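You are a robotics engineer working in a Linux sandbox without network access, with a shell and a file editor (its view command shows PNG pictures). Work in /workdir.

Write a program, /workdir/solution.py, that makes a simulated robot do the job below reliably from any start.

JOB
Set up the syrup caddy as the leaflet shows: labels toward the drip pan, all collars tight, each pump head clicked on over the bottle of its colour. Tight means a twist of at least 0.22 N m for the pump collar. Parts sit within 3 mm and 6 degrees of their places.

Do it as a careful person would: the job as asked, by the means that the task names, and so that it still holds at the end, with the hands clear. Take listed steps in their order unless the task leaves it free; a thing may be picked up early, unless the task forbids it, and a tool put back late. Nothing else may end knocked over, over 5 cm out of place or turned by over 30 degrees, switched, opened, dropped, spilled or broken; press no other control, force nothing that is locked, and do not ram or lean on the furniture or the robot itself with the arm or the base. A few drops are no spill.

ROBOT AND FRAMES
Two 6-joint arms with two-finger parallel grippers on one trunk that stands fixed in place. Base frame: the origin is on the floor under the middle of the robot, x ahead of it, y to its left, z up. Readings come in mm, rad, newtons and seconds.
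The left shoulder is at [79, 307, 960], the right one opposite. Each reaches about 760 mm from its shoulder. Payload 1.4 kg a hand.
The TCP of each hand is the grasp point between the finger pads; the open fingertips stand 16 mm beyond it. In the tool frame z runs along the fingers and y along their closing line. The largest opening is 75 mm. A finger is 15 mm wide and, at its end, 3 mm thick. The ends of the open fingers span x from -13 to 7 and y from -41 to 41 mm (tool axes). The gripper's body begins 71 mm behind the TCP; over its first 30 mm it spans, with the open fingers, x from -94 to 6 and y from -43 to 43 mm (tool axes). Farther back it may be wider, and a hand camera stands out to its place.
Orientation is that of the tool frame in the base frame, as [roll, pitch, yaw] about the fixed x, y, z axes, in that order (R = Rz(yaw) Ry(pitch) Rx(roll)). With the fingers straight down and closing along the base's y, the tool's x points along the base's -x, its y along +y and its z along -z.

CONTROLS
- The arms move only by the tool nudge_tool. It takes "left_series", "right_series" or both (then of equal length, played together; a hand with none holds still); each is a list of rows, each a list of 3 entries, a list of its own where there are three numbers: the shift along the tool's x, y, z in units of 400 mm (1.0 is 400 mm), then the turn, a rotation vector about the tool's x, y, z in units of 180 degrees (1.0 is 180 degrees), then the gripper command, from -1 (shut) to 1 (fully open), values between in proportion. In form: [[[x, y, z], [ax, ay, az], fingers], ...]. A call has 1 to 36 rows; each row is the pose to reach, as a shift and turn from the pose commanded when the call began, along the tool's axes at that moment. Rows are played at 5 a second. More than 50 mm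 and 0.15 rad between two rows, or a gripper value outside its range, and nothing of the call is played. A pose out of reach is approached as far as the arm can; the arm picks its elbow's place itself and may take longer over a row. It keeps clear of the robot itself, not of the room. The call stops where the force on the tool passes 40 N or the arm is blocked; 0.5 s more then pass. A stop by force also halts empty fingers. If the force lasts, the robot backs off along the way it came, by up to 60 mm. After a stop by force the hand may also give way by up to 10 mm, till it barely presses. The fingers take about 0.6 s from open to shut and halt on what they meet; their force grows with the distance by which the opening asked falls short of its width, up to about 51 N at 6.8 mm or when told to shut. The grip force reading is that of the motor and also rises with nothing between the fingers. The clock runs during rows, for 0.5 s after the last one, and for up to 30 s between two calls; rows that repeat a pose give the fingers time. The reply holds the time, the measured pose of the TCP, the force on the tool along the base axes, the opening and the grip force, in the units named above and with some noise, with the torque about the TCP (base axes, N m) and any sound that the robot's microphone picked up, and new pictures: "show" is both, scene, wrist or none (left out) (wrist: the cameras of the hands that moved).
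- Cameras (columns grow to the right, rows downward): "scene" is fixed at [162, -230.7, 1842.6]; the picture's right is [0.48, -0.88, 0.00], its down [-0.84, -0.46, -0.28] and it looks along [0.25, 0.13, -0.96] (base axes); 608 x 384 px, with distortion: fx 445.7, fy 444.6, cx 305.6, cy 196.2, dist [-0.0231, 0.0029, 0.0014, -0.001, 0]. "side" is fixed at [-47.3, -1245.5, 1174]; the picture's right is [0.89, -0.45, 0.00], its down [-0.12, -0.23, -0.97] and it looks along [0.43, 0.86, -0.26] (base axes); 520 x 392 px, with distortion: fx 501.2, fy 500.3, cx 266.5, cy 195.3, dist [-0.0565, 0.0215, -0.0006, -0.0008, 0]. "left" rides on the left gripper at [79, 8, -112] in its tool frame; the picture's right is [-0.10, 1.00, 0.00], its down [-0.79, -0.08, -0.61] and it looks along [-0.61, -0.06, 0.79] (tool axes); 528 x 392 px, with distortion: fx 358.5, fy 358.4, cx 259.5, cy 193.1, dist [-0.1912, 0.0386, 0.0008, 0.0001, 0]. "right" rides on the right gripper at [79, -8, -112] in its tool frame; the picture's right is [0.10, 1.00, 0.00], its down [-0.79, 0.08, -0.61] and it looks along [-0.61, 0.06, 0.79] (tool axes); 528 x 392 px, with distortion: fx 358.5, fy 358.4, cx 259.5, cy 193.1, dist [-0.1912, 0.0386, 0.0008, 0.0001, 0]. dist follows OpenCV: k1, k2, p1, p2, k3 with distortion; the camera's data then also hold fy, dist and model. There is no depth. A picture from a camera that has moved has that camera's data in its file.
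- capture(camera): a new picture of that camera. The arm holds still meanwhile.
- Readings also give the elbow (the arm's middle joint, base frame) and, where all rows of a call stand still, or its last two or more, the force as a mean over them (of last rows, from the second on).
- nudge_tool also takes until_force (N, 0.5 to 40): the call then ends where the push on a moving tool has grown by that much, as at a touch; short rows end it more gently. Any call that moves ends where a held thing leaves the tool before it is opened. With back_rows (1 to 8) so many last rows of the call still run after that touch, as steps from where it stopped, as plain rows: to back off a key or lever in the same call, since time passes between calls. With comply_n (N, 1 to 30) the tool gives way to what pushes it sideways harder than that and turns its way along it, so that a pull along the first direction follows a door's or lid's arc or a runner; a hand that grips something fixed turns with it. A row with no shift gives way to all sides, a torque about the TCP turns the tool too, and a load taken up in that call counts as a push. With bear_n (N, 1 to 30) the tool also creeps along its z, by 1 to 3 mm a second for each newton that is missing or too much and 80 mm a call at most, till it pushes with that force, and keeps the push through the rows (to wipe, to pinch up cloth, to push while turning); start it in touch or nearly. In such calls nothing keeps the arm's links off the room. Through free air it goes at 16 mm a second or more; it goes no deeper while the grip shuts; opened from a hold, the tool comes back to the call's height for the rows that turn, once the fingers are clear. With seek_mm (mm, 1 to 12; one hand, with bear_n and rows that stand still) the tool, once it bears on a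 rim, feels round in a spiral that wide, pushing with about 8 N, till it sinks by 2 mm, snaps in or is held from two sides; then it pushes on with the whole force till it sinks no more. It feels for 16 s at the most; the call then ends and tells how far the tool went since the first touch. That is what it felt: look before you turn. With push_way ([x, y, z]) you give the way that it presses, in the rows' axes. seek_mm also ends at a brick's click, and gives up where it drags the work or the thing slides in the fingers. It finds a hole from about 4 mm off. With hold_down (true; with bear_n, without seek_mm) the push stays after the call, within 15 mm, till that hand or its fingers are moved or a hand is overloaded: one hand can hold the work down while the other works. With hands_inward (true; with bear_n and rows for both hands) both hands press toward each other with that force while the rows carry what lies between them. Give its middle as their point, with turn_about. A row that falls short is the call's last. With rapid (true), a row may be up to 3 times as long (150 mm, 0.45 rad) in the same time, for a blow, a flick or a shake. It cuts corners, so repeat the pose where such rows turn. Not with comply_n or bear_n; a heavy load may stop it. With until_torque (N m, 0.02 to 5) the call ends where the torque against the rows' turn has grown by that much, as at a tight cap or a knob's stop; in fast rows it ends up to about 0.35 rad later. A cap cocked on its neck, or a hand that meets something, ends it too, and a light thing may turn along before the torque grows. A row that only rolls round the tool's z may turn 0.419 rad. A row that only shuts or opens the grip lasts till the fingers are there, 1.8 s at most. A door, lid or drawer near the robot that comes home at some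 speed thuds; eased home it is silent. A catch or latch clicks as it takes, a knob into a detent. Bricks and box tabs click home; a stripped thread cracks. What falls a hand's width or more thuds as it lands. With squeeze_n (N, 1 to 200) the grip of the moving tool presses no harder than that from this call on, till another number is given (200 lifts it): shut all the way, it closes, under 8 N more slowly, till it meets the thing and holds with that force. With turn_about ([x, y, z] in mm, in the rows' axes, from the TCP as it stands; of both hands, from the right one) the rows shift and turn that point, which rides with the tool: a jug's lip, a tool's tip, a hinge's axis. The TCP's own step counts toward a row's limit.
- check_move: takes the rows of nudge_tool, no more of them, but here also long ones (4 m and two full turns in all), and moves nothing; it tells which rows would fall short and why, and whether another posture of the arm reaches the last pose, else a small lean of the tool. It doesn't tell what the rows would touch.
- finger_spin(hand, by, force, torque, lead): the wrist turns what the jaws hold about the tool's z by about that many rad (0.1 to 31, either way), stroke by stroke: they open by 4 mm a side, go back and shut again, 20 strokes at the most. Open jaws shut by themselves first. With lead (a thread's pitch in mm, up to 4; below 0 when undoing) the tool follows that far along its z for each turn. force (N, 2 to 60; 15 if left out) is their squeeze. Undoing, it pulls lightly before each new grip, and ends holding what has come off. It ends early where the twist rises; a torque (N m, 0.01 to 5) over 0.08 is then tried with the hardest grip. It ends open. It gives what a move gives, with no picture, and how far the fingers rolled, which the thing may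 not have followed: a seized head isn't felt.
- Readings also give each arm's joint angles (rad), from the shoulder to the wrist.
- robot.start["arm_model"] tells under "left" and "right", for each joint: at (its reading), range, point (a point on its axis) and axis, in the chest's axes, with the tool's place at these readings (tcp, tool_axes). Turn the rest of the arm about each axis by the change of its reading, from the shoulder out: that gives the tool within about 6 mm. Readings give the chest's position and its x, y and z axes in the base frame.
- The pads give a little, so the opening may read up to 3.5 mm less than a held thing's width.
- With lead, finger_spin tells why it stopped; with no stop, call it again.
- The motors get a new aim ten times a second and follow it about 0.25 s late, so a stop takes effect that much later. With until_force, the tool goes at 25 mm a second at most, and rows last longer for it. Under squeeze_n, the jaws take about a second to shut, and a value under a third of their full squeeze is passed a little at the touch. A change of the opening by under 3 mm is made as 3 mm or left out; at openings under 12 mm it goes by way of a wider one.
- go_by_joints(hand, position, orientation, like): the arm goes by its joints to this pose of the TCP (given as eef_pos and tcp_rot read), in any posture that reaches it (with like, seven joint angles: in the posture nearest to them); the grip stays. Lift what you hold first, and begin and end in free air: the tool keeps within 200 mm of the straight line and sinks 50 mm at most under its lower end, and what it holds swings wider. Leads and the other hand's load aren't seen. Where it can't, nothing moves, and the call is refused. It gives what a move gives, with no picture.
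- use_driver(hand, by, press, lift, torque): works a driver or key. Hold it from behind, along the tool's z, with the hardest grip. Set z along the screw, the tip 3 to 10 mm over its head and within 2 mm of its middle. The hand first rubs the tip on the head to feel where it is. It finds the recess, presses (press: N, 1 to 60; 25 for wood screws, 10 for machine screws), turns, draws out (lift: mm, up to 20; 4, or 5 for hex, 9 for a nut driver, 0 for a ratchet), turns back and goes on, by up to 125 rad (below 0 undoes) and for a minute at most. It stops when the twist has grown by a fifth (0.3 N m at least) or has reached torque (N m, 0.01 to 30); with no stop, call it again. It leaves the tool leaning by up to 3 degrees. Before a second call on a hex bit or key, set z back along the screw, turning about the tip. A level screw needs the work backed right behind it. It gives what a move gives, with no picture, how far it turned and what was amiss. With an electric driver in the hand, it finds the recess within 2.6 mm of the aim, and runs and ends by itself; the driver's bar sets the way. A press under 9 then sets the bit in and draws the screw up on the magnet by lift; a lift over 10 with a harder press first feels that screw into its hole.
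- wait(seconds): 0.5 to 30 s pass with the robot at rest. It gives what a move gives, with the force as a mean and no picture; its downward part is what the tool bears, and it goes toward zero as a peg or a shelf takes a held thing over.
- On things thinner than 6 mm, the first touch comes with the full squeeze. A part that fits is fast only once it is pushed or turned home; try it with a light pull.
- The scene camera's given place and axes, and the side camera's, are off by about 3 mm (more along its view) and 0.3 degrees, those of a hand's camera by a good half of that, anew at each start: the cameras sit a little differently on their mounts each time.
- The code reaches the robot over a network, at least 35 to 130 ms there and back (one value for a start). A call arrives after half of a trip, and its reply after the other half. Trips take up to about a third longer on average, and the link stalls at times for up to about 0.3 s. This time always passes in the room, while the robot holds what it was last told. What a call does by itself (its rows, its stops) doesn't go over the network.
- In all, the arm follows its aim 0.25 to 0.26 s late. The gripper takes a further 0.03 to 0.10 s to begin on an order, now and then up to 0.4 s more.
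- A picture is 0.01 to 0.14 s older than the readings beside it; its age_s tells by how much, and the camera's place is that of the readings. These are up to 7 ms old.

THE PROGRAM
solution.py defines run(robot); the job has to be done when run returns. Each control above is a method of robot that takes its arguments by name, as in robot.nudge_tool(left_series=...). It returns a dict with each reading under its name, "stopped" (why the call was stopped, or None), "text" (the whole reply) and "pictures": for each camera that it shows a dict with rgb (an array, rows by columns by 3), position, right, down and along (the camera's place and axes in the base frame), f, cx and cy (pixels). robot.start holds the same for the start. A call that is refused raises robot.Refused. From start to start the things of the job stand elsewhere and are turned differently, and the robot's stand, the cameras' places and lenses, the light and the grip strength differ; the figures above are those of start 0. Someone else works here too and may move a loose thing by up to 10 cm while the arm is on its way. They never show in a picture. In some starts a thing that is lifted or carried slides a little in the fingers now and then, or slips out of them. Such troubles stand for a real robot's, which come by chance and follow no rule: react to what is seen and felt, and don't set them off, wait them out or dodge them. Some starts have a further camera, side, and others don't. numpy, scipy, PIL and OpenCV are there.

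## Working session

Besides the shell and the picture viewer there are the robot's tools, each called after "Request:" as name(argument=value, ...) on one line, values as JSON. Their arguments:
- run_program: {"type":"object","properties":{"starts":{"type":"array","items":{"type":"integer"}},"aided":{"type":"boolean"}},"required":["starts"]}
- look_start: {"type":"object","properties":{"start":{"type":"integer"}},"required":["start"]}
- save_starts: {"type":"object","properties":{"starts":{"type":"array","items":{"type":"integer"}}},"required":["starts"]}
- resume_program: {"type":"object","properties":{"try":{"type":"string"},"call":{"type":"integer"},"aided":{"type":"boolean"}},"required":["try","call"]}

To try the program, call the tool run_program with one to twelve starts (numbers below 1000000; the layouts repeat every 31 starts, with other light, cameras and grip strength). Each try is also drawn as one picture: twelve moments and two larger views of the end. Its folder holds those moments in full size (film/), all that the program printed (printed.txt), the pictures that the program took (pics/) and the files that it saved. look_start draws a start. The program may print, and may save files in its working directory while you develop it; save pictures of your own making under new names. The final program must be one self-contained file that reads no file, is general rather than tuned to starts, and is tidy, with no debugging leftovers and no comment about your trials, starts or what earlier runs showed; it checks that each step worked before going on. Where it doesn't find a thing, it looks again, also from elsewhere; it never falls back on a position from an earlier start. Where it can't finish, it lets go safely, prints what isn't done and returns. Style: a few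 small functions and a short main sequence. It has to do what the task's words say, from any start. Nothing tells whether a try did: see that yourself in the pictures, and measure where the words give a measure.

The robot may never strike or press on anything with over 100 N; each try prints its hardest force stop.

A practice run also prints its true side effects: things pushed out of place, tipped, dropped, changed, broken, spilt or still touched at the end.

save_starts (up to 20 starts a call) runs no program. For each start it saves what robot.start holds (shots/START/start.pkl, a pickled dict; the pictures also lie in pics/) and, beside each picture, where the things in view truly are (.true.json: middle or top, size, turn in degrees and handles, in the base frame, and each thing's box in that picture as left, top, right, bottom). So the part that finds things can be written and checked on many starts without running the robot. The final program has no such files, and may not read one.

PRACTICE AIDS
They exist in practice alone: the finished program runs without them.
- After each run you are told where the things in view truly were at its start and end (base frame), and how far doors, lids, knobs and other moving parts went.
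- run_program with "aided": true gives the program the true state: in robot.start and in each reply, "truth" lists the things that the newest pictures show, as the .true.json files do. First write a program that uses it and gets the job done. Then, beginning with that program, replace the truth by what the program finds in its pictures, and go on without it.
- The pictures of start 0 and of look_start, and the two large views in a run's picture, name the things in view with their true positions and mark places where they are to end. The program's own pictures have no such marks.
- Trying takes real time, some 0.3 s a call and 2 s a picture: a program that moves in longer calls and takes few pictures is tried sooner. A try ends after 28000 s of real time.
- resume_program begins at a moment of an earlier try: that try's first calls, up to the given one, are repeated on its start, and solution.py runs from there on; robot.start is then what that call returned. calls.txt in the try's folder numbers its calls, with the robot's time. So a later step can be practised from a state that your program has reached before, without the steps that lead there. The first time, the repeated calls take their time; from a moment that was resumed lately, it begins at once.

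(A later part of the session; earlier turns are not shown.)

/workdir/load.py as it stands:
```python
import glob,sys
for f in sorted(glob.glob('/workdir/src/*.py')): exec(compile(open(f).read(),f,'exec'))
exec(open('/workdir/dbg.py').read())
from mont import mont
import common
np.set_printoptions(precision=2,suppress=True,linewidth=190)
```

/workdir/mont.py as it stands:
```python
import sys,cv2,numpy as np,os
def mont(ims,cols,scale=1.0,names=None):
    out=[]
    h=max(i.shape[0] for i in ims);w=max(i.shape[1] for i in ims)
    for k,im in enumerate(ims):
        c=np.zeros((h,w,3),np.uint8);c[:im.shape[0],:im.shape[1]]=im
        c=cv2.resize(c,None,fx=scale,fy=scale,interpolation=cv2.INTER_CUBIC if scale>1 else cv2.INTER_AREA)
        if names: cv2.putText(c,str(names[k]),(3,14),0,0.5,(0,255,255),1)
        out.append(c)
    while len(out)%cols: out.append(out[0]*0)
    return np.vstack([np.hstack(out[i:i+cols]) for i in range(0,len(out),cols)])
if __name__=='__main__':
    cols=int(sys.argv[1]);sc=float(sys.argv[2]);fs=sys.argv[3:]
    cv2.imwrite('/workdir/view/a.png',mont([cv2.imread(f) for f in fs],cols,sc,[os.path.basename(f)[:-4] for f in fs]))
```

View /workdir/view/a.png

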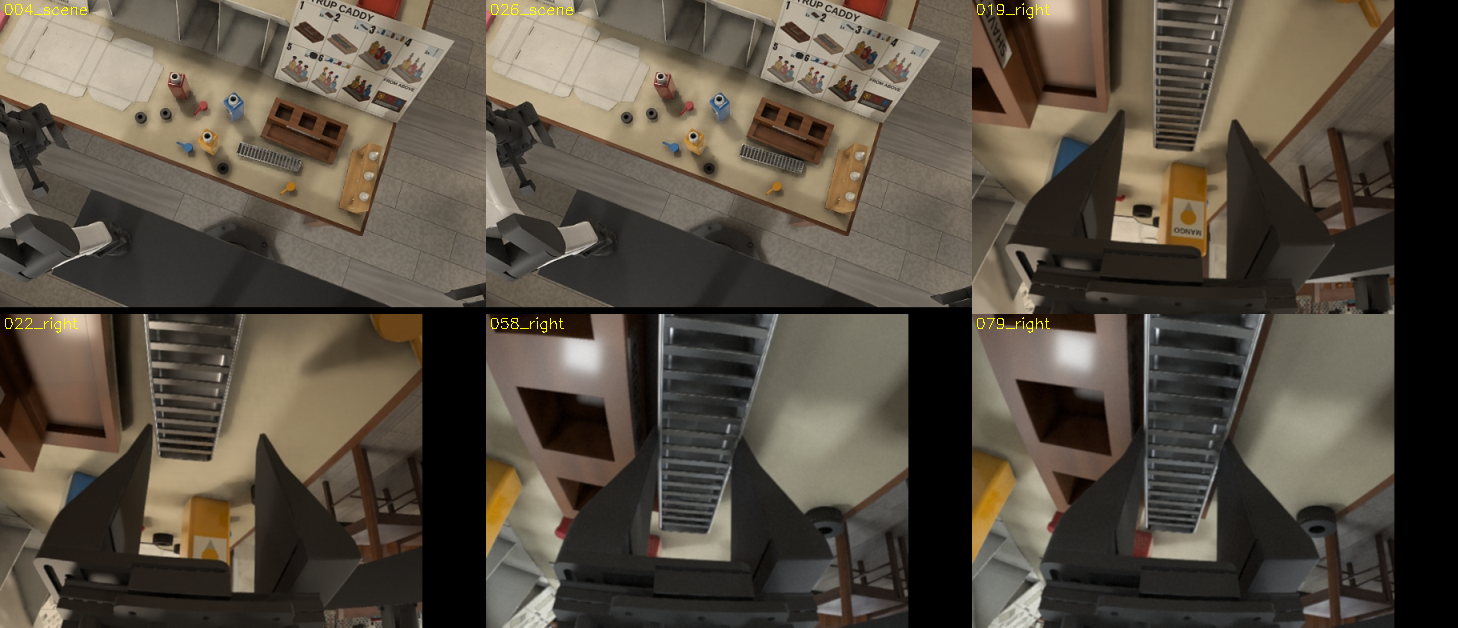

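```bash
cd /workdir && head -c 2500 fake.py; cat both.sh; md5sum solution.py old/solution_055.py; nproc
```

```text
"""offline logic test: kinematic robot, vision replaced by the belief itself"""
exec(open('/workdir/load.py').read())
import time,traceback
FRICTION*=1e-6;BACKLASH*=1e-6;STIFFNESS*=1e6
class Fake:
    class Refused(Exception): pass
    def __init__(s,n):
        s.start=common.load(n%31);s.st={k:v for k,v in s.start.items() if k.startswith(('left_','right_'))};s.t=0;s.pics=0;s.sq=200;s.strokes=0;s.log=[]
    def T(s,side): return pose(Rotation.from_euler('xyz',s.st[side+'_tcp_rot']).as_matrix(),s.st[side+'_eef_pos'])
    def set(s,side,T): s.st[side+'_tcp_rot']=Rotation.from_matrix(T[:3,:3]).as_euler('xyz');s.st[side+'_eef_pos']=T[:3,3]
    def go_by_joints(s,hand,position,orientation,like): s.st[hand+'_tcp_rot']=orientation;s.st[hand+'_eef_pos']=position;return dict(s.st,stopped=None)
    def nudge_tool(s,**k):
        side='left' if 'left_series' in k else 'right';rows=k[side+'_series'];T=s.T(side);s.t+=.2*len(rows)+.7
        for r in rows:
            P=T@twist(np.r_[np.array(r[0])*400,np.array(r[1])*np.pi])
            if min((inverse(SIDES[side],P)-LOW).min(),(HIGH-inverse(SIDES[side],P)).min())<0: s.log.append('REACH');break
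        s.set(side,P);g=rows[-1][2];s.sq=k.get('squeeze_n',s.sq)
        s.st[side+'_width']=(g+1)*37.5 if g>-1 else GRIP_WIDTH.get(s.aim.kind,30)-1.3
        s.st[side+'_moment']=[0,0,.5];stop=None
        if 'until_torque' in k:
            s.strokes+=abs(untwist(inv(T)@P)[5]) if len(rows)<20 else .125*len(rows)
            if s.strokes>19: s.strokes=0;stop='torque'
        return dict(s.st,stopped=stop,text='heard: snap' if 'bear_n' in k else '')
R=[None];rng=np.random.default_rng(0)
def look(c,arm):
    R[0].pics+=1;back=inv(arm.camera.pose())
    for t in c.things: t.agreement=.7
    for b in c.bottles:
        for k in range(4):
            T=back@b.pose()@quarter(k);p=carry(T,LABEL.mean(0))
            if facing(T)>.25 and abs(p[0]/p[2])<.7 and -.55<p[1]/p[2]<.25 and p[2]>0 and not any(t.shape.hides(carry(inv(t.pose())@b.pose()@quarter(k),LABEL),inv(back@t.pose())[:3,3]).mean()>.5 for t in c.things if t is not b): b.faces[k]+=facing(T)*(1 if k==b.true else -1)
Cell.look=look
Cell.spot=lambda *a:None
Cell.overview=Cell.retire
def view_pan(c): look_at(c,c.pan.pose()[:3,3],300)
def survey(c):
    for a in c.arms: c.park(a)
    tr=common.truth(R[0].n%31);free=list(c.parts)
    for t in tr:
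        k,col=kind_of(t)
        if k and k!='pump':
            p=next(p for p in free if (p.kind,p.colour)==(k,col));free.remove(p);T=tp#!/bin/bash
# both.sh script.py "list a" "list b"
(OMP_NUM_THREADS=1 timeout 570 python3 $1 "$2" > /tmp/a0 2>&1 & OMP_NUM_THREADS=1 timeout 570 python3 $1 "$3" > /tmp/a1 2>&1; wait); sort -n -s /tmp/a0 /tmp/a1
5feb77b1976b5eee6c2a35b40af081b4  solution.py
5feb77b1976b5eee6c2a35b40af081b4  old/solution_055.py
2
```

Request:
run_program(starts=[271,272,274,275,276,277,278,279,280,281,282,283])

```text
start 271: the program ran to its end; ended at 1132 s after 601 calls; force stops 0; side effects: none; picture: runs/056_start271/film.png
truly, at the start (base frame, mm): syrup caddy middle [549.0, -180.0, 761.0], turned -102.0 degrees; yellow syrup bottle middle [504.0, 22.0, 803.0], turned -57.0 degrees; syrup pump middle [372.0, -421.0, 819.0], turned -74.0 degrees; red syrup bottle middle [561.0, 189.0, 803.0], turned -50.0 degrees; syrup pump middle [430.0, -404.0, 819.0], turned -74.0 degrees; blue syrup bottle middle [454.0, 207.0, 803.0], turned -8.0 degrees; syrup pump middle [488.0, -388.0, 819.0], turned -74.0 degrees; steel drip pan middle [398.0, -183.0, 749.0], turned -92.0 degrees; pump collar middle [311.0, 64.0, 748.0], turned 121.0 degrees; yellow pump head middle [371.0, 301.0, 752.0], turned -168.0 degrees; pump collar middle [328.0, -16.0, 748.0], turned -52.0 degrees; red pump head middle [424.0, 54.0, 752.0], turned -44.0 degrees; pump collar middle [328.0, -123.0, 748.0], turned -38.0 degrees; blue pump head middle [343.0, 203.0, 752.0], turned -82.0 degrees; pump rack middle [430.0, -404.0, 796.0], turned 16.0 degrees; white welcome box lid flap middle [495.0, 309.0, 741.0], turned to 0.0 degrees (shut 90.0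, open 0.0)
truly, at the end (base frame, mm): syrup caddy middle [436.0, -200.0, 761.0], turned -103.0 degrees; yellow syrup bottle middle [482.0, -130.0, 815.0], turned -103.0 degrees; syrup pump middle [482.0, -130.0, 845.0], turned -46.0 degrees; red syrup bottle middle [464.0, -206.0, 815.0], turned -103.0 degrees; syrup pump middle [465.0, -206.0, 845.0], turned -40.0 degrees; blue syrup bottle middle [447.0, -282.0, 815.0], turned -103.0 degrees; syrup pump middle [447.0, -282.0, 845.0], turned -58.0 degrees; steel drip pan middle [399.0, -192.0, 761.0], turned -103.0 degrees; pump collar middle [482.0, -130.0, 876.0], turned 68.0 degrees; yellow pump head middle [467.0, -127.0, 912.0], turned -103.0 degrees; pump collar middle [464.0, -206.0, 876.0], turned -115.0 degrees; red pump head middle [450.0, -203.0, 912.0], turned -103.0 degrees; pump collar middle [447.0, -282.0, 876.0], turned -34.0 degrees; blue pump head middle [433.0, -278.0, 912.0], turned -104.0 degrees; white welcome box right back ear middle [385.0, 526.0, 741.0], turned to 0.0 degrees (shut 90.0, open 0.0); pump rack middle [430.0, -403.0, 796.0], turned 16.0 degrees
truly, parts that move: white welcome box lid flap turns from 90 (shut) to 0 (open) degrees: 0 at the start, 0 to 0 on the way, 0 at the end; white welcome box right back ear turns from 90 (shut) to 0 (open) degrees: 0 at the start, 0 to 0 on the way, 0 at the end; white welcome box right lid wing turns from 90 (shut) to 0 (open) degrees: 0 at the start, 0 to 0 on the way, 0 at the end; white welcome box left lid wing turns from 90 (shut) to 0 (open) degrees: 0 at the start, 0 to 0 on the way, 0 at the end; white welcome box lid turns from 90 (shut) to 0 (open) degrees: 0 at the start, 0 to 0 on the way, 0 at the end

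start 272: the program ran to its end; ended at 1140 s after 562 calls; force stops 0; side effects: none; picture: runs/056_start272/film.png
truly, at the start (base frame, mm): syrup caddy middle [482.0, -229.0, 761.0], turned -94.0 degrees; yellow syrup bottle middle [373.0, 154.0, 803.0], turned 101.0 degrees; syrup pump middle [374.0, -438.0, 819.0], turned -93.0 degrees; red syrup bottle middle [481.0, 169.0, 803.0], turned 63.0 degrees; syrup pump middle [434.0, -441.0, 819.0], turned -93.0 degrees; blue syrup bottle middle [484.0, 33.0, 803.0], turned -15.0 degrees; syrup pump middle [494.0, -444.0, 819.0], turned -93.0 degrees; steel drip pan middle [269.0, -278.0, 749.0], turned -90.0 degrees; pump collar middle [516.0, -60.0, 748.0], turned -132.0 degrees; yellow pump head middle [353.0, 42.0, 752.0], turned 98.0 degrees; pump collar middle [361.0, -38.0, 748.0], turned 2.0 degrees; red pump head middle [357.0, -130.0, 752.0], turned 112.0 degrees; pump collar middle [441.0, -40.0, 748.0], turned 53.0 degrees; blue pump head middle [292.0, 102.0, 752.0], turned 95.0 degrees; pump rack middle [434.0, -441.0, 796.0], turned -3.0 degrees; white welcome box lid flap middle [445.0, 259.0, 741.0], turned to 0.0 degrees (shut 90.0, open 0.0)
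truly, at the end (base frame, mm): syrup caddy middle [470.0, -242.0, 761.0], turned -92.0 degrees; yellow syrup bottle middle [501.0, -165.0, 815.0], turned -93.0 degrees; syrup pump middle [501.0, -164.0, 845.0], turned -58.0 degrees; red syrup bottle middle [498.0, -243.0, 815.0], turned -94.0 degrees; syrup pump middle [498.0, -242.0, 845.0], turned -63.0 degrees; blue syrup bottle middle [496.0, -321.0, 815.0], turned -92.0 degrees; syrup pump middle [496.0, -320.0, 845.0], turned -80.0 degrees; steel drip pan middle [432.0, -241.0, 761.0], turned -92.0 degrees; pump collar middle [496.0, -321.0, 876.0], turned -179.0 degrees; yellow pump head middle [486.0, -164.0, 912.0], turned -91.0 degrees; pump collar middle [501.0, -165.0, 876.0], turned -75.0 degrees; red pump head middle [483.0, -242.0, 912.0], turned -92.0 degrees; pump collar middle [498.0, -243.0, 876.0], turned 23.0 degrees; blue pump head middle [481.0, -320.0, 912.0], turned -91.0 degrees; pump rack middle [433.0, -441.0, 796.0], turned -3.0 degrees; white welcome box right lid wing middle [344.0, 362.0, 741.0], turned to 0.0 degrees (shut 90.0, open 0.0)
truly, parts that move: white welcome box lid flap turns from 90 (shut) to 0 (open) degrees: 0 at the start, 0 to 0 on the way, 0 at the end; white welcome box right lid wing turns from 90 (shut) to 0 (open) degrees: 0 at the start, 0 to 0 on the way, 0 at the end; white welcome box right side turns from 90 (shut) to 0 (open) degrees: 0 at the start, 0 to 0 on the way, 0 at the end; white welcome box right back ear turns from 90 (shut) to 0 (open) degrees: 0 at the start, 0 to 0 on the way, 0 at the end; white welcome box lid turns from 90 (shut) to 0 (open) degrees: 0 at the start, 0 to 0 on the way, 0 at the end

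start 274: the program ran to its end; ended at 1393 s after 742 calls; force stops 0; side effects: none; picture: runs/056_start274/film.png
truly, at the start (base frame, mm): syrup caddy middle [560.0, 64.0, 761.0], turned -101.0 degrees; yellow syrup bottle middle [651.0, 292.0, 803.0], turned 52.0 degrees; syrup pump middle [444.0, -275.0, 819.0], turned -92.0 degrees; red syrup bottle middle [564.0, 331.0, 803.0], turned 97.0 degrees; syrup pump middle [504.0, -277.0, 819.0], turned -92.0 degrees; blue syrup bottle middle [462.0, 273.0, 803.0], turned 153.0 degrees; syrup pump middle [564.0, -279.0, 819.0], turned -92.0 degrees; steel drip pan middle [524.0, -156.0, 749.0], turned -19.0 degrees; pump collar middle [431.0, 139.0, 748.0], turned 70.0 degrees; yellow pump head middle [546.0, 252.0, 752.0], turned -93.0 degrees; pump collar middle [411.0, 356.0, 748.0], turned 102.0 degrees; red pump head middle [382.0, -15.0, 752.0], turned 38.0 degrees; pump collar middle [414.0, 59.0, 748.0], turned -132.0 degrees; blue pump head middle [377.0, 278.0, 752.0], turned -175.0 degrees; white welcome box right lid wing middle [445.0, 562.0, 741.0], turned to 0.0 degrees (shut 90.0, open 0.0); pump rack middle [504.0, -277.0, 796.0], turned -2.0 degrees
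truly, at the end (base frame, mm): syrup caddy middle [451.0, 43.0, 761.0], turned -100.0 degrees; yellow syrup bottle middle [492.0, 114.0, 815.0], turned -100.0 degrees; syrup pump middle [493.0, 114.0, 845.0], turned -83.0 degrees; red syrup bottle middle [479.0, 37.0, 815.0], turned -100.0 degrees; syrup pump middle [480.0, 37.0, 845.0], turned -54.0 degrees; blue syrup bottle middle [466.0, -38.0, 815.0], turned -100.0 degrees; syrup pump middle [467.0, -38.0, 845.0], turned -55.0 degrees; steel drip pan middle [413.0, 48.0, 761.0], turned 80.0 degrees; pump collar middle [492.0, 114.0, 876.0], turned -8.0 degrees; yellow pump head middle [478.0, 117.0, 912.0], turned -100.0 degrees; pump collar middle [466.0, -38.0, 876.0], turned 95.0 degrees; red pump head middle [465.0, 39.0, 912.0], turned -99.0 degrees; pump collar middle [479.0, 37.0, 876.0], turned -33.0 degrees; blue pump head middle [453.0, -35.0, 912.0], turned -100.0 degrees; white welcome box right lid wing middle [445.0, 562.0, 741.0], turned to 0.0 degrees (shut 90.0, open 0.0); white welcome box right back ear middle [435.0, 676.0, 741.0], turned to 0.0 degrees (shut 90.0, open 0.0)
truly, parts that move: white welcome box right lid wing turns from 90 (shut) to 0 (open) degrees: 0 at the start, 0 to 0 on the way, 0 at the end; white welcome box right back ear turns from 90 (shut) to 0 (open) degrees: 0 at the start, 0 to 0 on the way, 0 at the end; white welcome box lid flap turns from 90 (shut) to 0 (open) degrees: 0 at the start, 0 to 0 on the way, 0 at the end; white welcome box lid turns from 90 (shut) to 0 (open) degrees: 0 at the start, 0 to 0 on the way, 0 at the end
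Trouble in the step 'lay the drip pan in': the caddy does not show where it was

start 275: the program ran to its end; ended at 1240 s after 625 calls; force stops 0; side effects: none; picture: runs/056_start275/film.png
truly, at the start (base frame, mm): syrup caddy middle [481.0, -83.0, 761.0], turned -90.0 degrees; yellow syrup bottle middle [439.0, 270.0, 803.0], turned -4.0 degrees; syrup pump middle [397.0, -334.0, 819.0], turned -89.0 degrees; red syrup bottle middle [513.0, 249.0, 803.0], turned 100.0 degrees; syrup pump middle [457.0, -333.0, 819.0], turned -89.0 degrees; blue syrup bottle middle [597.0, 86.0, 803.0], turned 69.0 degrees; syrup pump middle [517.0, -332.0, 819.0], turned -89.0 degrees; steel drip pan middle [344.0, -56.0, 749.0], turned 68.0 degrees; pump collar middle [386.0, 362.0, 748.0], turned 20.0 degrees; yellow pump head middle [355.0, 114.0, 752.0], turned -170.0 degrees; pump collar middle [520.0, 341.0, 748.0], turned -91.0 degrees; red pump head middle [420.0, 110.0, 752.0], turned -44.0 degrees; pump collar middle [527.0, 137.0, 748.0], turned 114.0 degrees; blue pump head middle [412.0, 194.0, 752.0], turned -65.0 degrees; pump rack middle [457.0, -333.0, 796.0], turned 1.0 degrees; white welcome box lid flap middle [495.0, 409.0, 741.0], turned to 0.0 degrees (shut 90.0, open 0.0)
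truly, at the end (base frame, mm): syrup caddy middle [427.0, -115.0, 761.0], turned -87.0 degrees; yellow syrup bottle middle [451.0, -35.0, 815.0], turned -88.0 degrees; syrup pump middle [451.0, -35.0, 845.0], turned -43.0 degrees; red syrup bottle middle [456.0, -112.0, 815.0], turned -87.0 degrees; syrup pump middle [456.0, -113.0, 845.0], turned -54.0 degrees; blue syrup bottle middle [460.0, -190.0, 815.0], turned -87.0 degrees; syrup pump middle [460.0, -191.0, 845.0], turned -72.0 degrees; steel drip pan middle [390.0, -118.0, 761.0], turned 94.0 degrees; pump collar middle [456.0, -112.0, 876.0], turned -59.0 degrees; yellow pump head middle [436.0, -36.0, 912.0], turned -87.0 degrees; pump collar middle [460.0, -190.0, 876.0], turned -163.0 degrees; red pump head middle [441.0, -114.0, 912.0], turned -87.0 degrees; pump collar middle [451.0, -35.0, 876.0], turned 73.0 degrees; blue pump head middle [445.0, -191.0, 912.0], turned -87.0 degrees; white welcome box right lid wing middle [394.0, 512.0, 741.0], turned to 0.0 degrees (shut 90.0, open 0.0); white welcome box right back ear middle [385.0, 626.0, 741.0], turned to 0.0 degrees (shut 90.0, open 0.0)
truly, parts that move: white welcome box lid flap turns from 90 (shut) to 0 (open) degrees: 0 at the start, 0 to 0 on the way, 0 at the end; white welcome box right lid wing turns from 90 (shut) to 0 (open) degrees: 0 at the start, 0 to 0 on the way, 0 at the end; white welcome box right back ear turns from 90 (shut) to 0 (open) degrees: 0 at the start, 0 to 0 on the way, 0 at the end; white welcome box lid turns from 90 (shut) to 0 (open) degrees: 0 at the start, 0 to 0 on the way, 0 at the end

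start 276: the program ran to its end; ended at 1236 s after 649 calls; force stops 0; side effects: none; picture: runs/056_start276/film.png
truly, at the start (base frame, mm): syrup caddy middle [452.0, -165.0, 761.0], turned -101.0 degrees; yellow syrup bottle middle [260.0, 124.0, 803.0], turned 38.0 degrees; syrup pump middle [330.0, -351.0, 819.0], turned -94.0 degrees; red syrup bottle middle [485.0, 303.0, 803.0], turned 131.0 degrees; syrup pump middle [390.0, -356.0, 819.0], turned -94.0 degrees; blue syrup bottle middle [493.0, 60.0, 803.0], turned -4.0 degrees; syrup pump middle [449.0, -360.0, 819.0], turned -94.0 degrees; steel drip pan middle [294.0, -121.0, 749.0], turned 92.0 degrees; pump collar middle [221.0, 222.0, 748.0], turned 0.0 degrees; yellow pump head middle [388.0, 135.0, 752.0], turned -104.0 degrees; pump collar middle [377.0, 37.0, 748.0], turned 34.0 degrees; red pump head middle [216.0, -49.0, 752.0], turned 165.0 degrees; pump collar middle [498.0, 129.0, 748.0], turned 16.0 degrees; blue pump head middle [294.0, 277.0, 752.0], turned -84.0 degrees; white welcome box lid flap middle [395.0, 359.0, 741.0], turned to 0.0 degrees (shut 90.0, open 0.0); pump rack middle [390.0, -356.0, 796.0], turned -4.0 degrees
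truly, at the end (base frame, mm): syrup caddy middle [427.0, -163.0, 761.0], turned -99.0 degrees; yellow syrup bottle middle [467.0, -90.0, 815.0], turned -100.0 degrees; syrup pump middle [467.0, -89.0, 845.0], turned -68.0 degrees; red syrup bottle middle [455.0, -167.0, 815.0], turned -99.0 degrees; syrup pump middle [456.0, -166.0, 845.0], turned -71.0 degrees; blue syrup bottle middle [443.0, -244.0, 815.0], turned -99.0 degrees; syrup pump middle [444.0, -244.0, 845.0], turned -83.0 degrees; steel drip pan middle [389.0, -156.0, 761.0], turned 81.0 degrees; pump collar middle [467.0, -90.0, 876.0], turned -163.0 degrees; yellow pump head middle [452.0, -87.0, 912.0], turned -99.0 degrees; pump collar middle [443.0, -244.0, 876.0], turned -22.0 degrees; red pump head middle [441.0, -164.0, 912.0], turned -99.0 degrees; pump collar middle [455.0, -167.0, 876.0], turned -102.0 degrees; blue pump head middle [429.0, -242.0, 912.0], turned -99.0 degrees; white welcome box right lid wing middle [294.0, 462.0, 741.0], turned to 0.0 degrees (shut 90.0, open 0.0); white welcome box right back ear middle [285.0, 576.0, 741.0], turned to 0.0 degrees (shut 90.0, open 0.0)
truly, parts that move: white welcome box lid flap turns from 90 (shut) to 0 (open) degrees: 0 at the start, 0 to 0 on the way, 0 at the end; white welcome box right lid wing turns from 90 (shut) to 0 (open) degrees: 0 at the start, 0 to 0 on the way, 0 at the end; white welcome box right back ear turns from 90 (shut) to 0 (open) degrees: 0 at the start, 0 to 0 on the way, 0 at the end; white welcome box lid turns from 90 (shut) to 0 (open) degrees: 0 at the start, 0 to 0 on the way, 0 at the end; white welcome box left lid wing turns from 90 (shut) to 0 (open) degrees: 0 at the start, 0 to 0 on the way, 0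 at the end

start 277: the program ran to its end; ended at 1210 s after 621 calls; force stops 0; side effects: none; picture: runs/056_start277/film.png
truly, at the start (base frame, mm): syrup caddy middle [544.0, -73.0, 761.0], turned 97.0 degrees; yellow syrup bottle middle [358.0, 258.0, 803.0], turned -179.0 degrees; syrup pump middle [414.0, -313.0, 819.0], turned -90.0 degrees; red syrup bottle middle [576.0, 269.0, 803.0], turned -2.0 degrees; syrup pump middle [474.0, -313.0, 819.0], turned -90.0 degrees; blue syrup bottle middle [445.0, 121.0, 803.0], turned -52.0 degrees; syrup pump middle [534.0, -313.0, 819.0], turned -90.0 degrees; steel drip pan middle [402.0, -28.0, 749.0], turned -95.0 degrees; pump collar middle [346.0, 378.0, 748.0], turned -63.0 degrees; yellow pump head middle [510.0, 324.0, 752.0], turned -30.0 degrees; pump collar middle [308.0, -8.0, 748.0], turned 127.0 degrees; red pump head middle [336.0, 164.0, 752.0], turned 123.0 degrees; pump collar middle [313.0, -141.0, 748.0], turned 60.0 degrees; blue pump head middle [587.0, 104.0, 752.0], turned -74.0 degrees; pump rack middle [474.0, -313.0, 796.0], turned 0.0 degrees; white welcome box lid flap middle [495.0, 409.0, 741.0], turned to 0.0 degrees (shut 90.0, open 0.0)
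truly, at the end (base frame, mm): syrup caddy middle [466.0, -84.0, 761.0], turned 99.0 degrees; yellow syrup bottle middle [451.0, -165.0, 815.0], turned 98.0 degrees; syrup pump middle [451.0, -165.0, 845.0], turned -69.0 degrees; red syrup bottle middle [439.0, -87.0, 815.0], turned 99.0 degrees; syrup pump middle [439.0, -87.0, 845.0], turned -66.0 degrees; blue syrup bottle middle [427.0, -11.0, 815.0], turned 99.0 degrees; syrup pump middle [427.0, -12.0, 845.0], turned -52.0 degrees; steel drip pan middle [504.0, -77.0, 761.0], turned -81.0 degrees; pump collar middle [427.0, -11.0, 876.0], turned 161.0 degrees; yellow pump head middle [466.0, -162.0, 912.0], turned 100.0 degrees; pump collar middle [439.0, -87.0, 876.0], turned 83.0 degrees; red pump head middle [454.0, -85.0, 913.0], turned 99.0 degrees; pump collar middle [451.0, -165.0, 876.0], turned -36.0 degrees; blue pump head middle [442.0, -9.0, 913.0], turned 99.0 degrees; white welcome box right lid wing middle [394.0, 512.0, 741.0], turned to 0.0 degrees (shut 90.0, open 0.0); white welcome box right back ear middle [385.0, 626.0, 741.0], turned to 0.0 degrees (shut 90.0, open 0.0)
truly, parts that move: white welcome box lid flap turns from 90 (shut) to 0 (open) degrees: 0 at the start, 0 to 0 on the way, 0 at the end; white welcome box right lid wing turns from 90 (shut) to 0 (open) degrees: 0 at the start, 0 to 0 on the way, 0 at the end; white welcome box right back ear turns from 90 (shut) to 0 (open) degrees: 0 at the start, 0 to 0 on the way, 0 at the end; white welcome box lid turns from 90 (shut) to 0 (open) degrees: 0 at the start, 0 to 0 on the way, 0 at the end

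start 278: the program ran to its end; ended at 1127 s after 558 calls; force stops 0; side effects: none; picture: runs/056_start278/film.png
truly, at the start (base frame, mm): syrup caddy middle [474.0, -371.0, 761.0], turned -78.0 degrees; yellow syrup bottle middle [520.0, -140.0, 803.0], turned 49.0 degrees; syrup pump middle [420.0, -550.0, 819.0], turned -90.0 degrees; red syrup bottle middle [561.0, 113.0, 803.0], turned 162.0 degrees; syrup pump middle [480.0, -550.0, 819.0], turned -90.0 degrees; blue syrup bottle middle [284.0, -240.0, 803.0], turned 30.0 degrees; syrup pump middle [540.0, -550.0, 819.0], turned -90.0 degrees; steel drip pan middle [318.0, -411.0, 749.0], turned -92.0 degrees; pump collar middle [271.0, -97.0, 748.0], turned -155.0 degrees; yellow pump head middle [408.0, -30.0, 752.0], turned 35.0 degrees; pump collar middle [252.0, 123.0, 748.0], turned 77.0 degrees; red pump head middle [531.0, -3.0, 752.0], turned -134.0 degrees; pump collar middle [390.0, 65.0, 748.0], turned 12.0 degrees; blue pump head middle [281.0, -8.0, 752.0], turned 60.0 degrees; white welcome box right back ear middle [335.0, 376.0, 741.0], turned to 0.0 degrees (shut 90.0, open 0.0); white welcome box right side middle [335.0, 492.0, 741.0], turned to 0.0 degrees (shut 90.0, open 0.0)
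truly, at the end (base frame, mm): syrup caddy middle [463.0, -361.0, 761.0], turned -79.0 degrees; yellow syrup bottle middle [477.0, -280.0, 815.0], turned -79.0 degrees; syrup pump middle [477.0, -279.0, 845.0], turned -65.0 degrees; red syrup bottle middle [491.0, -356.0, 815.0], turned -79.0 degrees; syrup pump middle [491.0, -356.0, 845.0], turned -61.0 degrees; blue syrup bottle middle [506.0, -433.0, 815.0], turned -80.0 degrees; syrup pump middle [506.0, -433.0, 845.0], turned -84.0 degrees; steel drip pan middle [425.0, -367.0, 761.0], turned -79.0 degrees; pump collar middle [491.0, -356.0, 876.0], turned 83.0 degrees; yellow pump head middle [463.0, -282.0, 912.0], turned -79.0 degrees; pump collar middle [506.0, -433.0, 876.0], turned -32.0 degrees; red pump head middle [477.0, -359.0, 912.0], turned -79.0 degrees; pump collar middle [477.0, -280.0, 876.0], turned -53.0 degrees; blue pump head middle [491.0, -436.0, 912.0], turned -79.0 degrees; white welcome box right side middle [335.0, 492.0, 741.0], turned to 0.0 degrees (shut 90.0, open 0.0); white welcome box right front ear middle [335.0, 609.0, 741.0], turned to -0.0 degrees (shut 90.0, open 0.0)
truly, parts that move: white welcome box right back ear turns from 90 (shut) to 0 (open) degrees: 0 at the start, 0 to 0 on the way, 0 at the end; white welcome box right side turns from 90 (shut) to 0 (open) degrees: 0 at the start, 0 to 0 on the way, 0 at the end; white welcome box right front ear turns from 90 (shut) to 0 (open) degrees: -0 at the start, -0 to -0 on the way, -0 at the end; white welcome box right lid wing turns from 90 (shut) to 0 (open) degrees: 0 at the start, 0 to 0 on the way, 0 at the end; white welcome box lid flap turns from 90 (shut) to 0 (open) degrees: 0 at the start, 0 to 0 on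 the way, 0 at the end; white welcome box lid turns from 90 (shut) to 0 (open) degrees: 0 at the start, 0 to 0 on the way, 0 at the end; white welcome box left lid wing turns from 90 (shut) to 0 (open) degrees: 0 at the start, 0 to 0 on the way, 0 at the end

start 279: the program ran to its end; ended at 1198 s after 626 calls; force stops 0; side effects: none; picture: runs/056_start279/film.png
truly, at the start (base frame, mm): syrup caddy middle [529.0, -218.0, 761.0], turned -92.0 degrees; yellow syrup bottle middle [502.0, -42.0, 803.0], turned 173.0 degrees; syrup pump middle [479.0, -461.0, 819.0], turned -79.0 degrees; red syrup bottle middle [548.0, 140.0, 803.0], turned 167.0 degrees; syrup pump middle [538.0, -449.0, 819.0], turned -79.0 degrees; blue syrup bottle middle [589.0, 34.0, 803.0], turned 38.0 degrees; syrup pump middle [597.0, -438.0, 819.0], turned -79.0 degrees; steel drip pan middle [333.0, -394.0, 749.0], turned 99.0 degrees; pump collar middle [404.0, 84.0, 748.0], turned -157.0 degrees; yellow pump head middle [475.0, 151.0, 752.0], turned -18.0 degrees; pump collar middle [370.0, -253.0, 748.0], turned 165.0 degrees; red pump head middle [435.0, -38.0, 752.0], turned -11.0 degrees; pump collar middle [408.0, -181.0, 748.0], turned -61.0 degrees; blue pump head middle [367.0, 3.0, 752.0], turned -20.0 degrees; white welcome box right back ear middle [385.0, 476.0, 741.0], turned to 0.0 degrees (shut 90.0, open 0.0); white welcome box right lid wing middle [394.0, 362.0, 741.0], turned to 0.0 degrees (shut 90.0, open 0.0)
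truly, at the end (base frame, mm): syrup caddy middle [487.0, -248.0, 761.0], turned -89.0 degrees; yellow syrup bottle middle [515.0, -169.0, 815.0], turned -90.0 degrees; syrup pump middle [515.0, -169.0, 845.0], turned -48.0 degrees; red syrup bottle middle [516.0, -248.0, 815.0], turned -90.0 degrees; syrup pump middle [516.0, -248.0, 845.0], turned -62.0 degrees; blue syrup bottle middle [517.0, -325.0, 815.0], turned -89.0 degrees; syrup pump middle [517.0, -325.0, 845.0], turned -58.0 degrees; steel drip pan middle [450.0, -249.0, 761.0], turned -89.0 degrees; pump collar middle [517.0, -325.0, 876.0], turned 142.0 degrees; yellow pump head middle [500.0, -169.0, 912.0], turned -90.0 degrees; pump collar middle [515.0, -169.0, 876.0], turned 107.0 degrees; red pump head middle [502.0, -248.0, 912.0], turned -89.0 degrees; pump collar middle [516.0, -248.0, 876.0], turned -26.0 degrees; blue pump head middle [503.0, -325.0, 912.0], turned -89.0 degrees; white welcome box right back ear middle [385.0, 476.0, 741.0], turned to 0.0 degrees (shut 90.0, open 0.0); white welcome box right side middle [385.0, 592.0, 741.0], turned to 0.0 degrees (shut 90.0, open 0.0)
truly, parts that move: white welcome box right back ear turns from 90 (shut) to 0 (open) degrees: 0 at the start, 0 to 0 on the way, 0 at the end; white welcome box right lid wing turns from 90 (shut) to 0 (open) degrees: 0 at the start, 0 to 0 on the way, 0 at the end; white welcome box right side turns from 90 (shut) to 0 (open) degrees: 0 at the start, 0 to 0 on the way, 0 at the end; white welcome box lid flap turns from 90 (shut) to 0 (open) degrees: 0 at the start, 0 to 0 on the way, 0 at the end; white welcome box lid turns from 90 (shut) to 0 (open) degrees: 0 at the start, 0 to 0 on the way, 0 at the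 end; white welcome box left lid wing turns from 90 (shut) to 0 (open) degrees: 0 at the start, 0 to 0 on the way, 0 at the end
Trouble in the step 'lay the drip pan in': stopped in row 25 (right hand): the held thing left the tool; the commanded pose is now the measured one

start 280: the program ran to its end; ended at 1293 s after 679 calls; force stops 0; side effects: none; picture: runs/056_start280/film.png
truly, at the start (base frame, mm): syrup caddy middle [574.0, -161.0, 761.0], turned 103.0 degrees; yellow syrup bottle middle [514.0, 44.0, 803.0], turned 72.0 degrees; syrup pump middle [495.0, -345.0, 819.0], turned -93.0 degrees; red syrup bottle middle [464.0, 253.0, 803.0], turned 87.0 degrees; syrup pump middle [555.0, -348.0, 819.0], turned -93.0 degrees; blue syrup bottle middle [592.0, 85.0, 803.0], turned 35.0 degrees; syrup pump middle [615.0, -351.0, 819.0], turned -93.0 degrees; steel drip pan middle [441.0, -161.0, 749.0], turned -86.0 degrees; pump collar middle [367.0, 228.0, 748.0], turned 95.0 degrees; yellow pump head middle [455.0, 112.0, 752.0], turned 68.0 degrees; pump collar middle [596.0, 240.0, 748.0], turned 157.0 degrees; red pump head middle [385.0, 145.0, 752.0], turned 21.0 degrees; pump collar middle [365.0, -149.0, 748.0], turned -165.0 degrees; blue pump head middle [373.0, 341.0, 752.0], turned -71.0 degrees; white welcome box right lid wing middle [444.0, 462.0, 741.0], turned to 0.0 degrees (shut 90.0, open 0.0); white welcome box right back ear middle [435.0, 576.0, 741.0], turned to 0.0 degrees (shut 90.0, open 0.0)
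truly, at the end (base frame, mm): syrup caddy middle [456.0, -145.0, 761.0], turned 102.0 degrees; yellow syrup bottle middle [446.0, -226.0, 815.0], turned 102.0 degrees; syrup pump middle [446.0, -226.0, 845.0], turned -77.0 degrees; red syrup bottle middle [430.0, -150.0, 815.0], turned 102.0 degrees; syrup pump middle [430.0, -149.0, 845.0], turned -66.0 degrees; blue syrup bottle middle [414.0, -73.0, 815.0], turned 102.0 degrees; syrup pump middle [414.0, -72.0, 845.0], turned -68.0 degrees; steel drip pan middle [494.0, -137.0, 761.0], turned -78.0 degrees; pump collar middle [414.0, -73.0, 876.0], turned 109.0 degrees; yellow pump head middle [460.0, -223.0, 912.0], turned 102.0 degrees; pump collar middle [430.0, -150.0, 876.0], turned 84.0 degrees; red pump head middle [445.0, -146.0, 913.0], turned 102.0 degrees; pump collar middle [446.0, -226.0, 876.0], turned -164.0 degrees; blue pump head middle [428.0, -70.0, 913.0], turned 102.0 degrees; white welcome box right lid wing middle [444.0, 462.0, 741.0], turned to 0.0 degrees (shut 90.0, open 0.0); white welcome box right back ear middle [435.0, 576.0, 741.0], turned to 0.0 degrees (shut 90.0, open 0.0)
truly, parts that move: white welcome box right lid wing turns from 90 (shut) to 0 (open) degrees: 0 at the start, 0 to 0 on the way, 0 at the end; white welcome box right back ear turns from 90 (shut) to 0 (open) degrees: 0 at the start, 0 to 0 on the way, 0 at the end; white welcome box lid flap turns from 90 (shut) to 0 (open) degrees: 0 at the start, 0 to 0 on the way, 0 at the end; white welcome box lid turns from 90 (shut) to 0 (open) degrees: 0 at the start, 0 to 0 on the way, 0 at the end; white welcome box left lid wing turns from 90 (shut) to 0 (open) degrees: 0 at the start, 0 to 0 on the way, 0 at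 the end

start 281: the program ran to its end; ended at 1215 s after 645 calls; force stops 0; side effects: none; picture: runs/056_start281/film.png
truly, at the start (base frame, mm): syrup caddy middle [544.0, -139.0, 761.0], turned -87.0 degrees; yellow syrup bottle middle [586.0, 64.0, 803.0], turned -144.0 degrees; syrup pump middle [409.0, -343.0, 819.0], turned -105.0 degrees; red syrup bottle middle [541.0, 153.0, 803.0], turned -41.0 degrees; syrup pump middle [466.0, -359.0, 819.0], turned -105.0 degrees; blue syrup bottle middle [343.0, 218.0, 803.0], turned 108.0 degrees; syrup pump middle [524.0, -374.0, 819.0], turned -105.0 degrees; steel drip pan middle [375.0, -152.0, 749.0], turned -121.0 degrees; pump collar middle [482.0, 256.0, 748.0], turned 78.0 degrees; yellow pump head middle [522.0, 327.0, 752.0], turned -174.0 degrees; pump collar middle [433.0, 84.0, 748.0], turned 116.0 degrees; red pump head middle [611.0, 240.0, 752.0], turned -156.0 degrees; pump collar middle [427.0, 7.0, 748.0], turned 93.0 degrees; blue pump head middle [435.0, 172.0, 752.0], turned 80.0 degrees; white welcome box right lid wing middle [394.0, 462.0, 741.0], turned to 0.0 degrees (shut 90.0, open 0.0); white welcome box right back ear middle [385.0, 576.0, 741.0], turned to 0.0 degrees (shut 90.0, open 0.0)
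truly, at the end (base frame, mm): syrup caddy middle [416.0, -145.0, 761.0], turned -90.0 degrees; yellow syrup bottle middle [445.0, -66.0, 815.0], turned -90.0 degrees; syrup pump middle [446.0, -66.0, 845.0], turned -71.0 degrees; red syrup bottle middle [444.0, -144.0, 815.0], turned -91.0 degrees; syrup pump middle [445.0, -145.0, 845.0], turned -77.0 degrees; blue syrup bottle middle [444.0, -223.0, 815.0], turned -91.0 degrees; syrup pump middle [445.0, -223.0, 845.0], turned -79.0 degrees; steel drip pan middle [378.0, -146.0, 761.0], turned -90.0 degrees; pump collar middle [445.0, -66.0, 876.0], turned 64.0 degrees; yellow pump head middle [431.0, -66.0, 912.0], turned -90.0 degrees; pump collar middle [444.0, -223.0, 876.0], turned 66.0 degrees; red pump head middle [430.0, -145.0, 912.0], turned -90.0 degrees; pump collar middle [444.0, -144.0, 876.0], turned 48.0 degrees; blue pump head middle [430.0, -223.0, 912.0], turned -90.0 degrees; white welcome box right lid wing middle [394.0, 462.0, 741.0], turned to 0.0 degrees (shut 90.0, open 0.0); white welcome box right back ear middle [385.0, 576.0, 741.0], turned to 0.0 degrees (shut 90.0, open 0.0)
truly, parts that move: white welcome box right lid wing turns from 90 (shut) to 0 (open) degrees: 0 at the start, 0 to 0 on the way, 0 at the end; white welcome box right back ear turns from 90 (shut) to 0 (open) degrees: 0 at the start, 0 to 0 on the way, 0 at the end; white welcome box lid flap turns from 90 (shut) to 0 (open) degrees: 0 at the start, 0 to 0 on the way, 0 at the end; white welcome box lid turns from 90 (shut) to 0 (open) degrees: 0 at the start, 0 to 0 on the way, 0 at the end

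start 282: the program ran to its end; ended at 1275 s after 641 calls; force stops 0; side effects: none; picture: runs/056_start282/film.png
truly, at the start (base frame, mm): syrup caddy middle [531.0, -17.0, 761.0], turned -75.0 degrees; yellow syrup bottle middle [343.0, 162.0, 803.0], turned -67.0 degrees; syrup pump middle [481.0, -229.0, 819.0], turned -90.0 degrees; red syrup bottle middle [523.0, 437.0, 803.0], turned -7.0 degrees; syrup pump middle [541.0, -229.0, 819.0], turned -90.0 degrees; blue syrup bottle middle [549.0, 260.0, 803.0], turned -68.0 degrees; syrup pump middle [601.0, -229.0, 819.0], turned -90.0 degrees; steel drip pan middle [386.0, -141.0, 749.0], turned -90.0 degrees; pump collar middle [351.0, 52.0, 748.0], turned 116.0 degrees; yellow pump head middle [342.0, 468.0, 752.0], turned -91.0 degrees; pump collar middle [547.0, 342.0, 748.0], turned 31.0 degrees; red pump head middle [343.0, 265.0, 752.0], turned -102.0 degrees; pump collar middle [413.0, 220.0, 748.0], turned 165.0 degrees; blue pump head middle [608.0, 442.0, 752.0], turned -26.0 degrees; pump rack middle [541.0, -229.0, 796.0], turned 0.0 degrees; white welcome box lid flap middle [495.0, 509.0, 741.0], turned to 0.0 degrees (shut 90.0, open 0.0)
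truly, at the end (base frame, mm): syrup caddy middle [414.0, -46.0, 761.0], turned -72.0 degrees; yellow syrup bottle middle [417.0, 36.0, 815.0], turned -74.0 degrees; syrup pump middle [416.0, 37.0, 845.0], turned -58.0 degrees; red syrup bottle middle [442.0, -38.0, 815.0], turned -72.0 degrees; syrup pump middle [441.0, -38.0, 845.0], turned -71.0 degrees; blue syrup bottle middle [466.0, -112.0, 815.0], turned -72.0 degrees; syrup pump middle [466.0, -112.0, 845.0], turned -70.0 degrees; steel drip pan middle [377.0, -57.0, 761.0], turned -72.0 degrees; pump collar middle [417.0, 36.0, 876.0], turned 163.0 degrees; yellow pump head middle [402.0, 32.0, 912.0], turned -72.0 degrees; pump collar middle [466.0, -112.0, 876.0], turned -71.0 degrees; red pump head middle [427.0, -42.0, 912.0], turned -72.0 degrees; pump collar middle [442.0, -38.0, 876.0], turned 66.0 degrees; blue pump head middle [452.0, -117.0, 912.0], turned -72.0 degrees; white welcome box right lid wing middle [395.0, 612.0, 741.0], turned to 0.0 degrees (shut 90.0, open 0.0); white welcome box lid flap middle [495.0, 509.0, 741.0], turned to 0.0 degrees (shut 90.0, open 0.0)
truly, parts that move: white welcome box lid flap turns from 90 (shut) to 0 (open) degrees: 0 at the start, 0 to 0 on the way, 0 at the end; white welcome box right lid wing turns from 90 (shut) to 0 (open) degrees: 0 at the start, 0 to 0 on the way, 0 at the end; white welcome box lid turns from 90 (shut) to 0 (open) degrees: 0 at the start, 0 to 0 on the way, 0 at the end; white welcome box left lid wing turns from 90 (shut) to 0 (open) degrees: 0 at the start, 0 to 0 on the way, 0 at the end

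start 283: the program ran to its end; ended at 1208 s after 650 calls; force stops 0; side effects: none; picture: runs/056_start283/film.png
truly, at the start (base frame, mm): syrup caddy middle [499.0, -119.0, 761.0], turned -101.0 degrees; yellow syrup bottle middle [409.0, 219.0, 803.0], turned -174.0 degrees; syrup pump middle [363.0, -379.0, 819.0], turned -82.0 degrees; red syrup bottle middle [547.0, 164.0, 803.0], turned -4.0 degrees; syrup pump middle [422.0, -370.0, 819.0], turned -82.0 degrees; blue syrup bottle middle [550.0, 321.0, 803.0], turned 85.0 degrees; syrup pump middle [482.0, -361.0, 819.0], turned -82.0 degrees; steel drip pan middle [316.0, -208.0, 749.0], turned 50.0 degrees; pump collar middle [349.0, 309.0, 748.0], turned -3.0 degrees; yellow pump head middle [304.0, 114.0, 752.0], turned -48.0 degrees; pump collar middle [301.0, 198.0, 748.0], turned 67.0 degrees; red pump head middle [417.0, 60.0, 752.0], turned 5.0 degrees; pump collar middle [341.0, -73.0, 748.0], turned -38.0 degrees; blue pump head middle [437.0, 291.0, 752.0], turned 17.0 degrees; pump rack middle [422.0, -370.0, 796.0], turned 8.0 degrees; white welcome box lid flap middle [445.0, 359.0, 741.0], turned to 0.0 degrees (shut 90.0, open 0.0)
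truly, at the end (base frame, mm): syrup caddy middle [418.0, -152.0, 761.0], turned -97.0 degrees; yellow syrup bottle middle [457.0, -77.0, 815.0], turned -97.0 degrees; syrup pump middle [458.0, -77.0, 845.0], turned -54.0 degrees; red syrup bottle middle [446.0, -155.0, 815.0], turned -97.0 degrees; syrup pump middle [447.0, -155.0, 845.0], turned -50.0 degrees; blue syrup bottle middle [437.0, -233.0, 815.0], turned -97.0 degrees; syrup pump middle [437.0, -233.0, 845.0], turned -70.0 degrees; steel drip pan middle [382.0, -148.0, 761.0], turned 83.0 degrees; pump collar middle [437.0, -233.0, 876.0], turned -98.0 degrees; yellow pump head middle [443.0, -75.0, 912.0], turned -98.0 degrees; pump collar middle [446.0, -155.0, 876.0], turned 13.0 degrees; red pump head middle [432.0, -153.0, 912.0], turned -98.0 degrees; pump collar middle [457.0, -77.0, 876.0], turned -70.0 degrees; blue pump head middle [422.0, -231.0, 912.0], turned -98.0 degrees; white welcome box right lid wing middle [344.0, 462.0, 741.0], turned to 0.0 degrees (shut 90.0, open 0.0); white welcome box right back ear middle [335.0, 576.0, 741.0], turned to 0.0 degrees (shut 90.0, open 0.0)
truly, parts that move: white welcome box lid flap turns from 90 (shut) to 0 (open) degrees: 0 at the start, 0 to 0 on the way, 0 at the end; white welcome box right lid wing turns from 90 (shut) to 0 (open) degrees: 0 at the start, 0 to 0 on the way, 0 at the end; white welcome box right back ear turns from 90 (shut) to 0 (open) degrees: 0 at the start, 0 to 0 on the way, 0 at the end; white welcome box lid turns from 90 (shut) to 0 (open) degrees: 0 at the start, 0 to 0 on the way, 0 at the end; white welcome box left lid wing turns from 90 (shut) to 0 (open) degrees: 0 at the start, 0 to 0 on the way, 0 at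 the end
Trouble in the step 'lay the drip pan in': the pan does not show where it was
```

```bash
cd /workdir && md5sum solution.py old/solution_055.py runs/056_start283/solution.py; for s in 274 279 283; do ls runs/056_start$s/pics | grep 'scene.png' | tr '\n' ' '; echo; done; ls runs/056_start283/film; grep -c "Not done" runs/05[56]_start*/printed.txt | grep -v ':0'; python3 mont.py 2 1 $(for s in 274 279 283; do ls runs/056_start$s/pics/*scene.png | sed -n 2,3p; done)
```

```text
5feb77b1976b5eee6c2a35b40af081b4  solution.py
5feb77b1976b5eee6c2a35b40af081b4  old/solution_055.py
5feb77b1976b5eee6c2a35b40af081b4  runs/056_start283/solution.py
000_scene.png 004_scene.png 025_scene.png 
000_scene.png 004_scene.png 038_scene.png 
000_scene.png 004_scene.png 023_scene.png 
00_0s.png
01_44s.png
02_78s.png
03_133s.png
04_188s.png
05_300s.png
06_420s.png
07_607s.png
08_711s.png
09_876s.png
10_1029s.png
11_1208s.png
```

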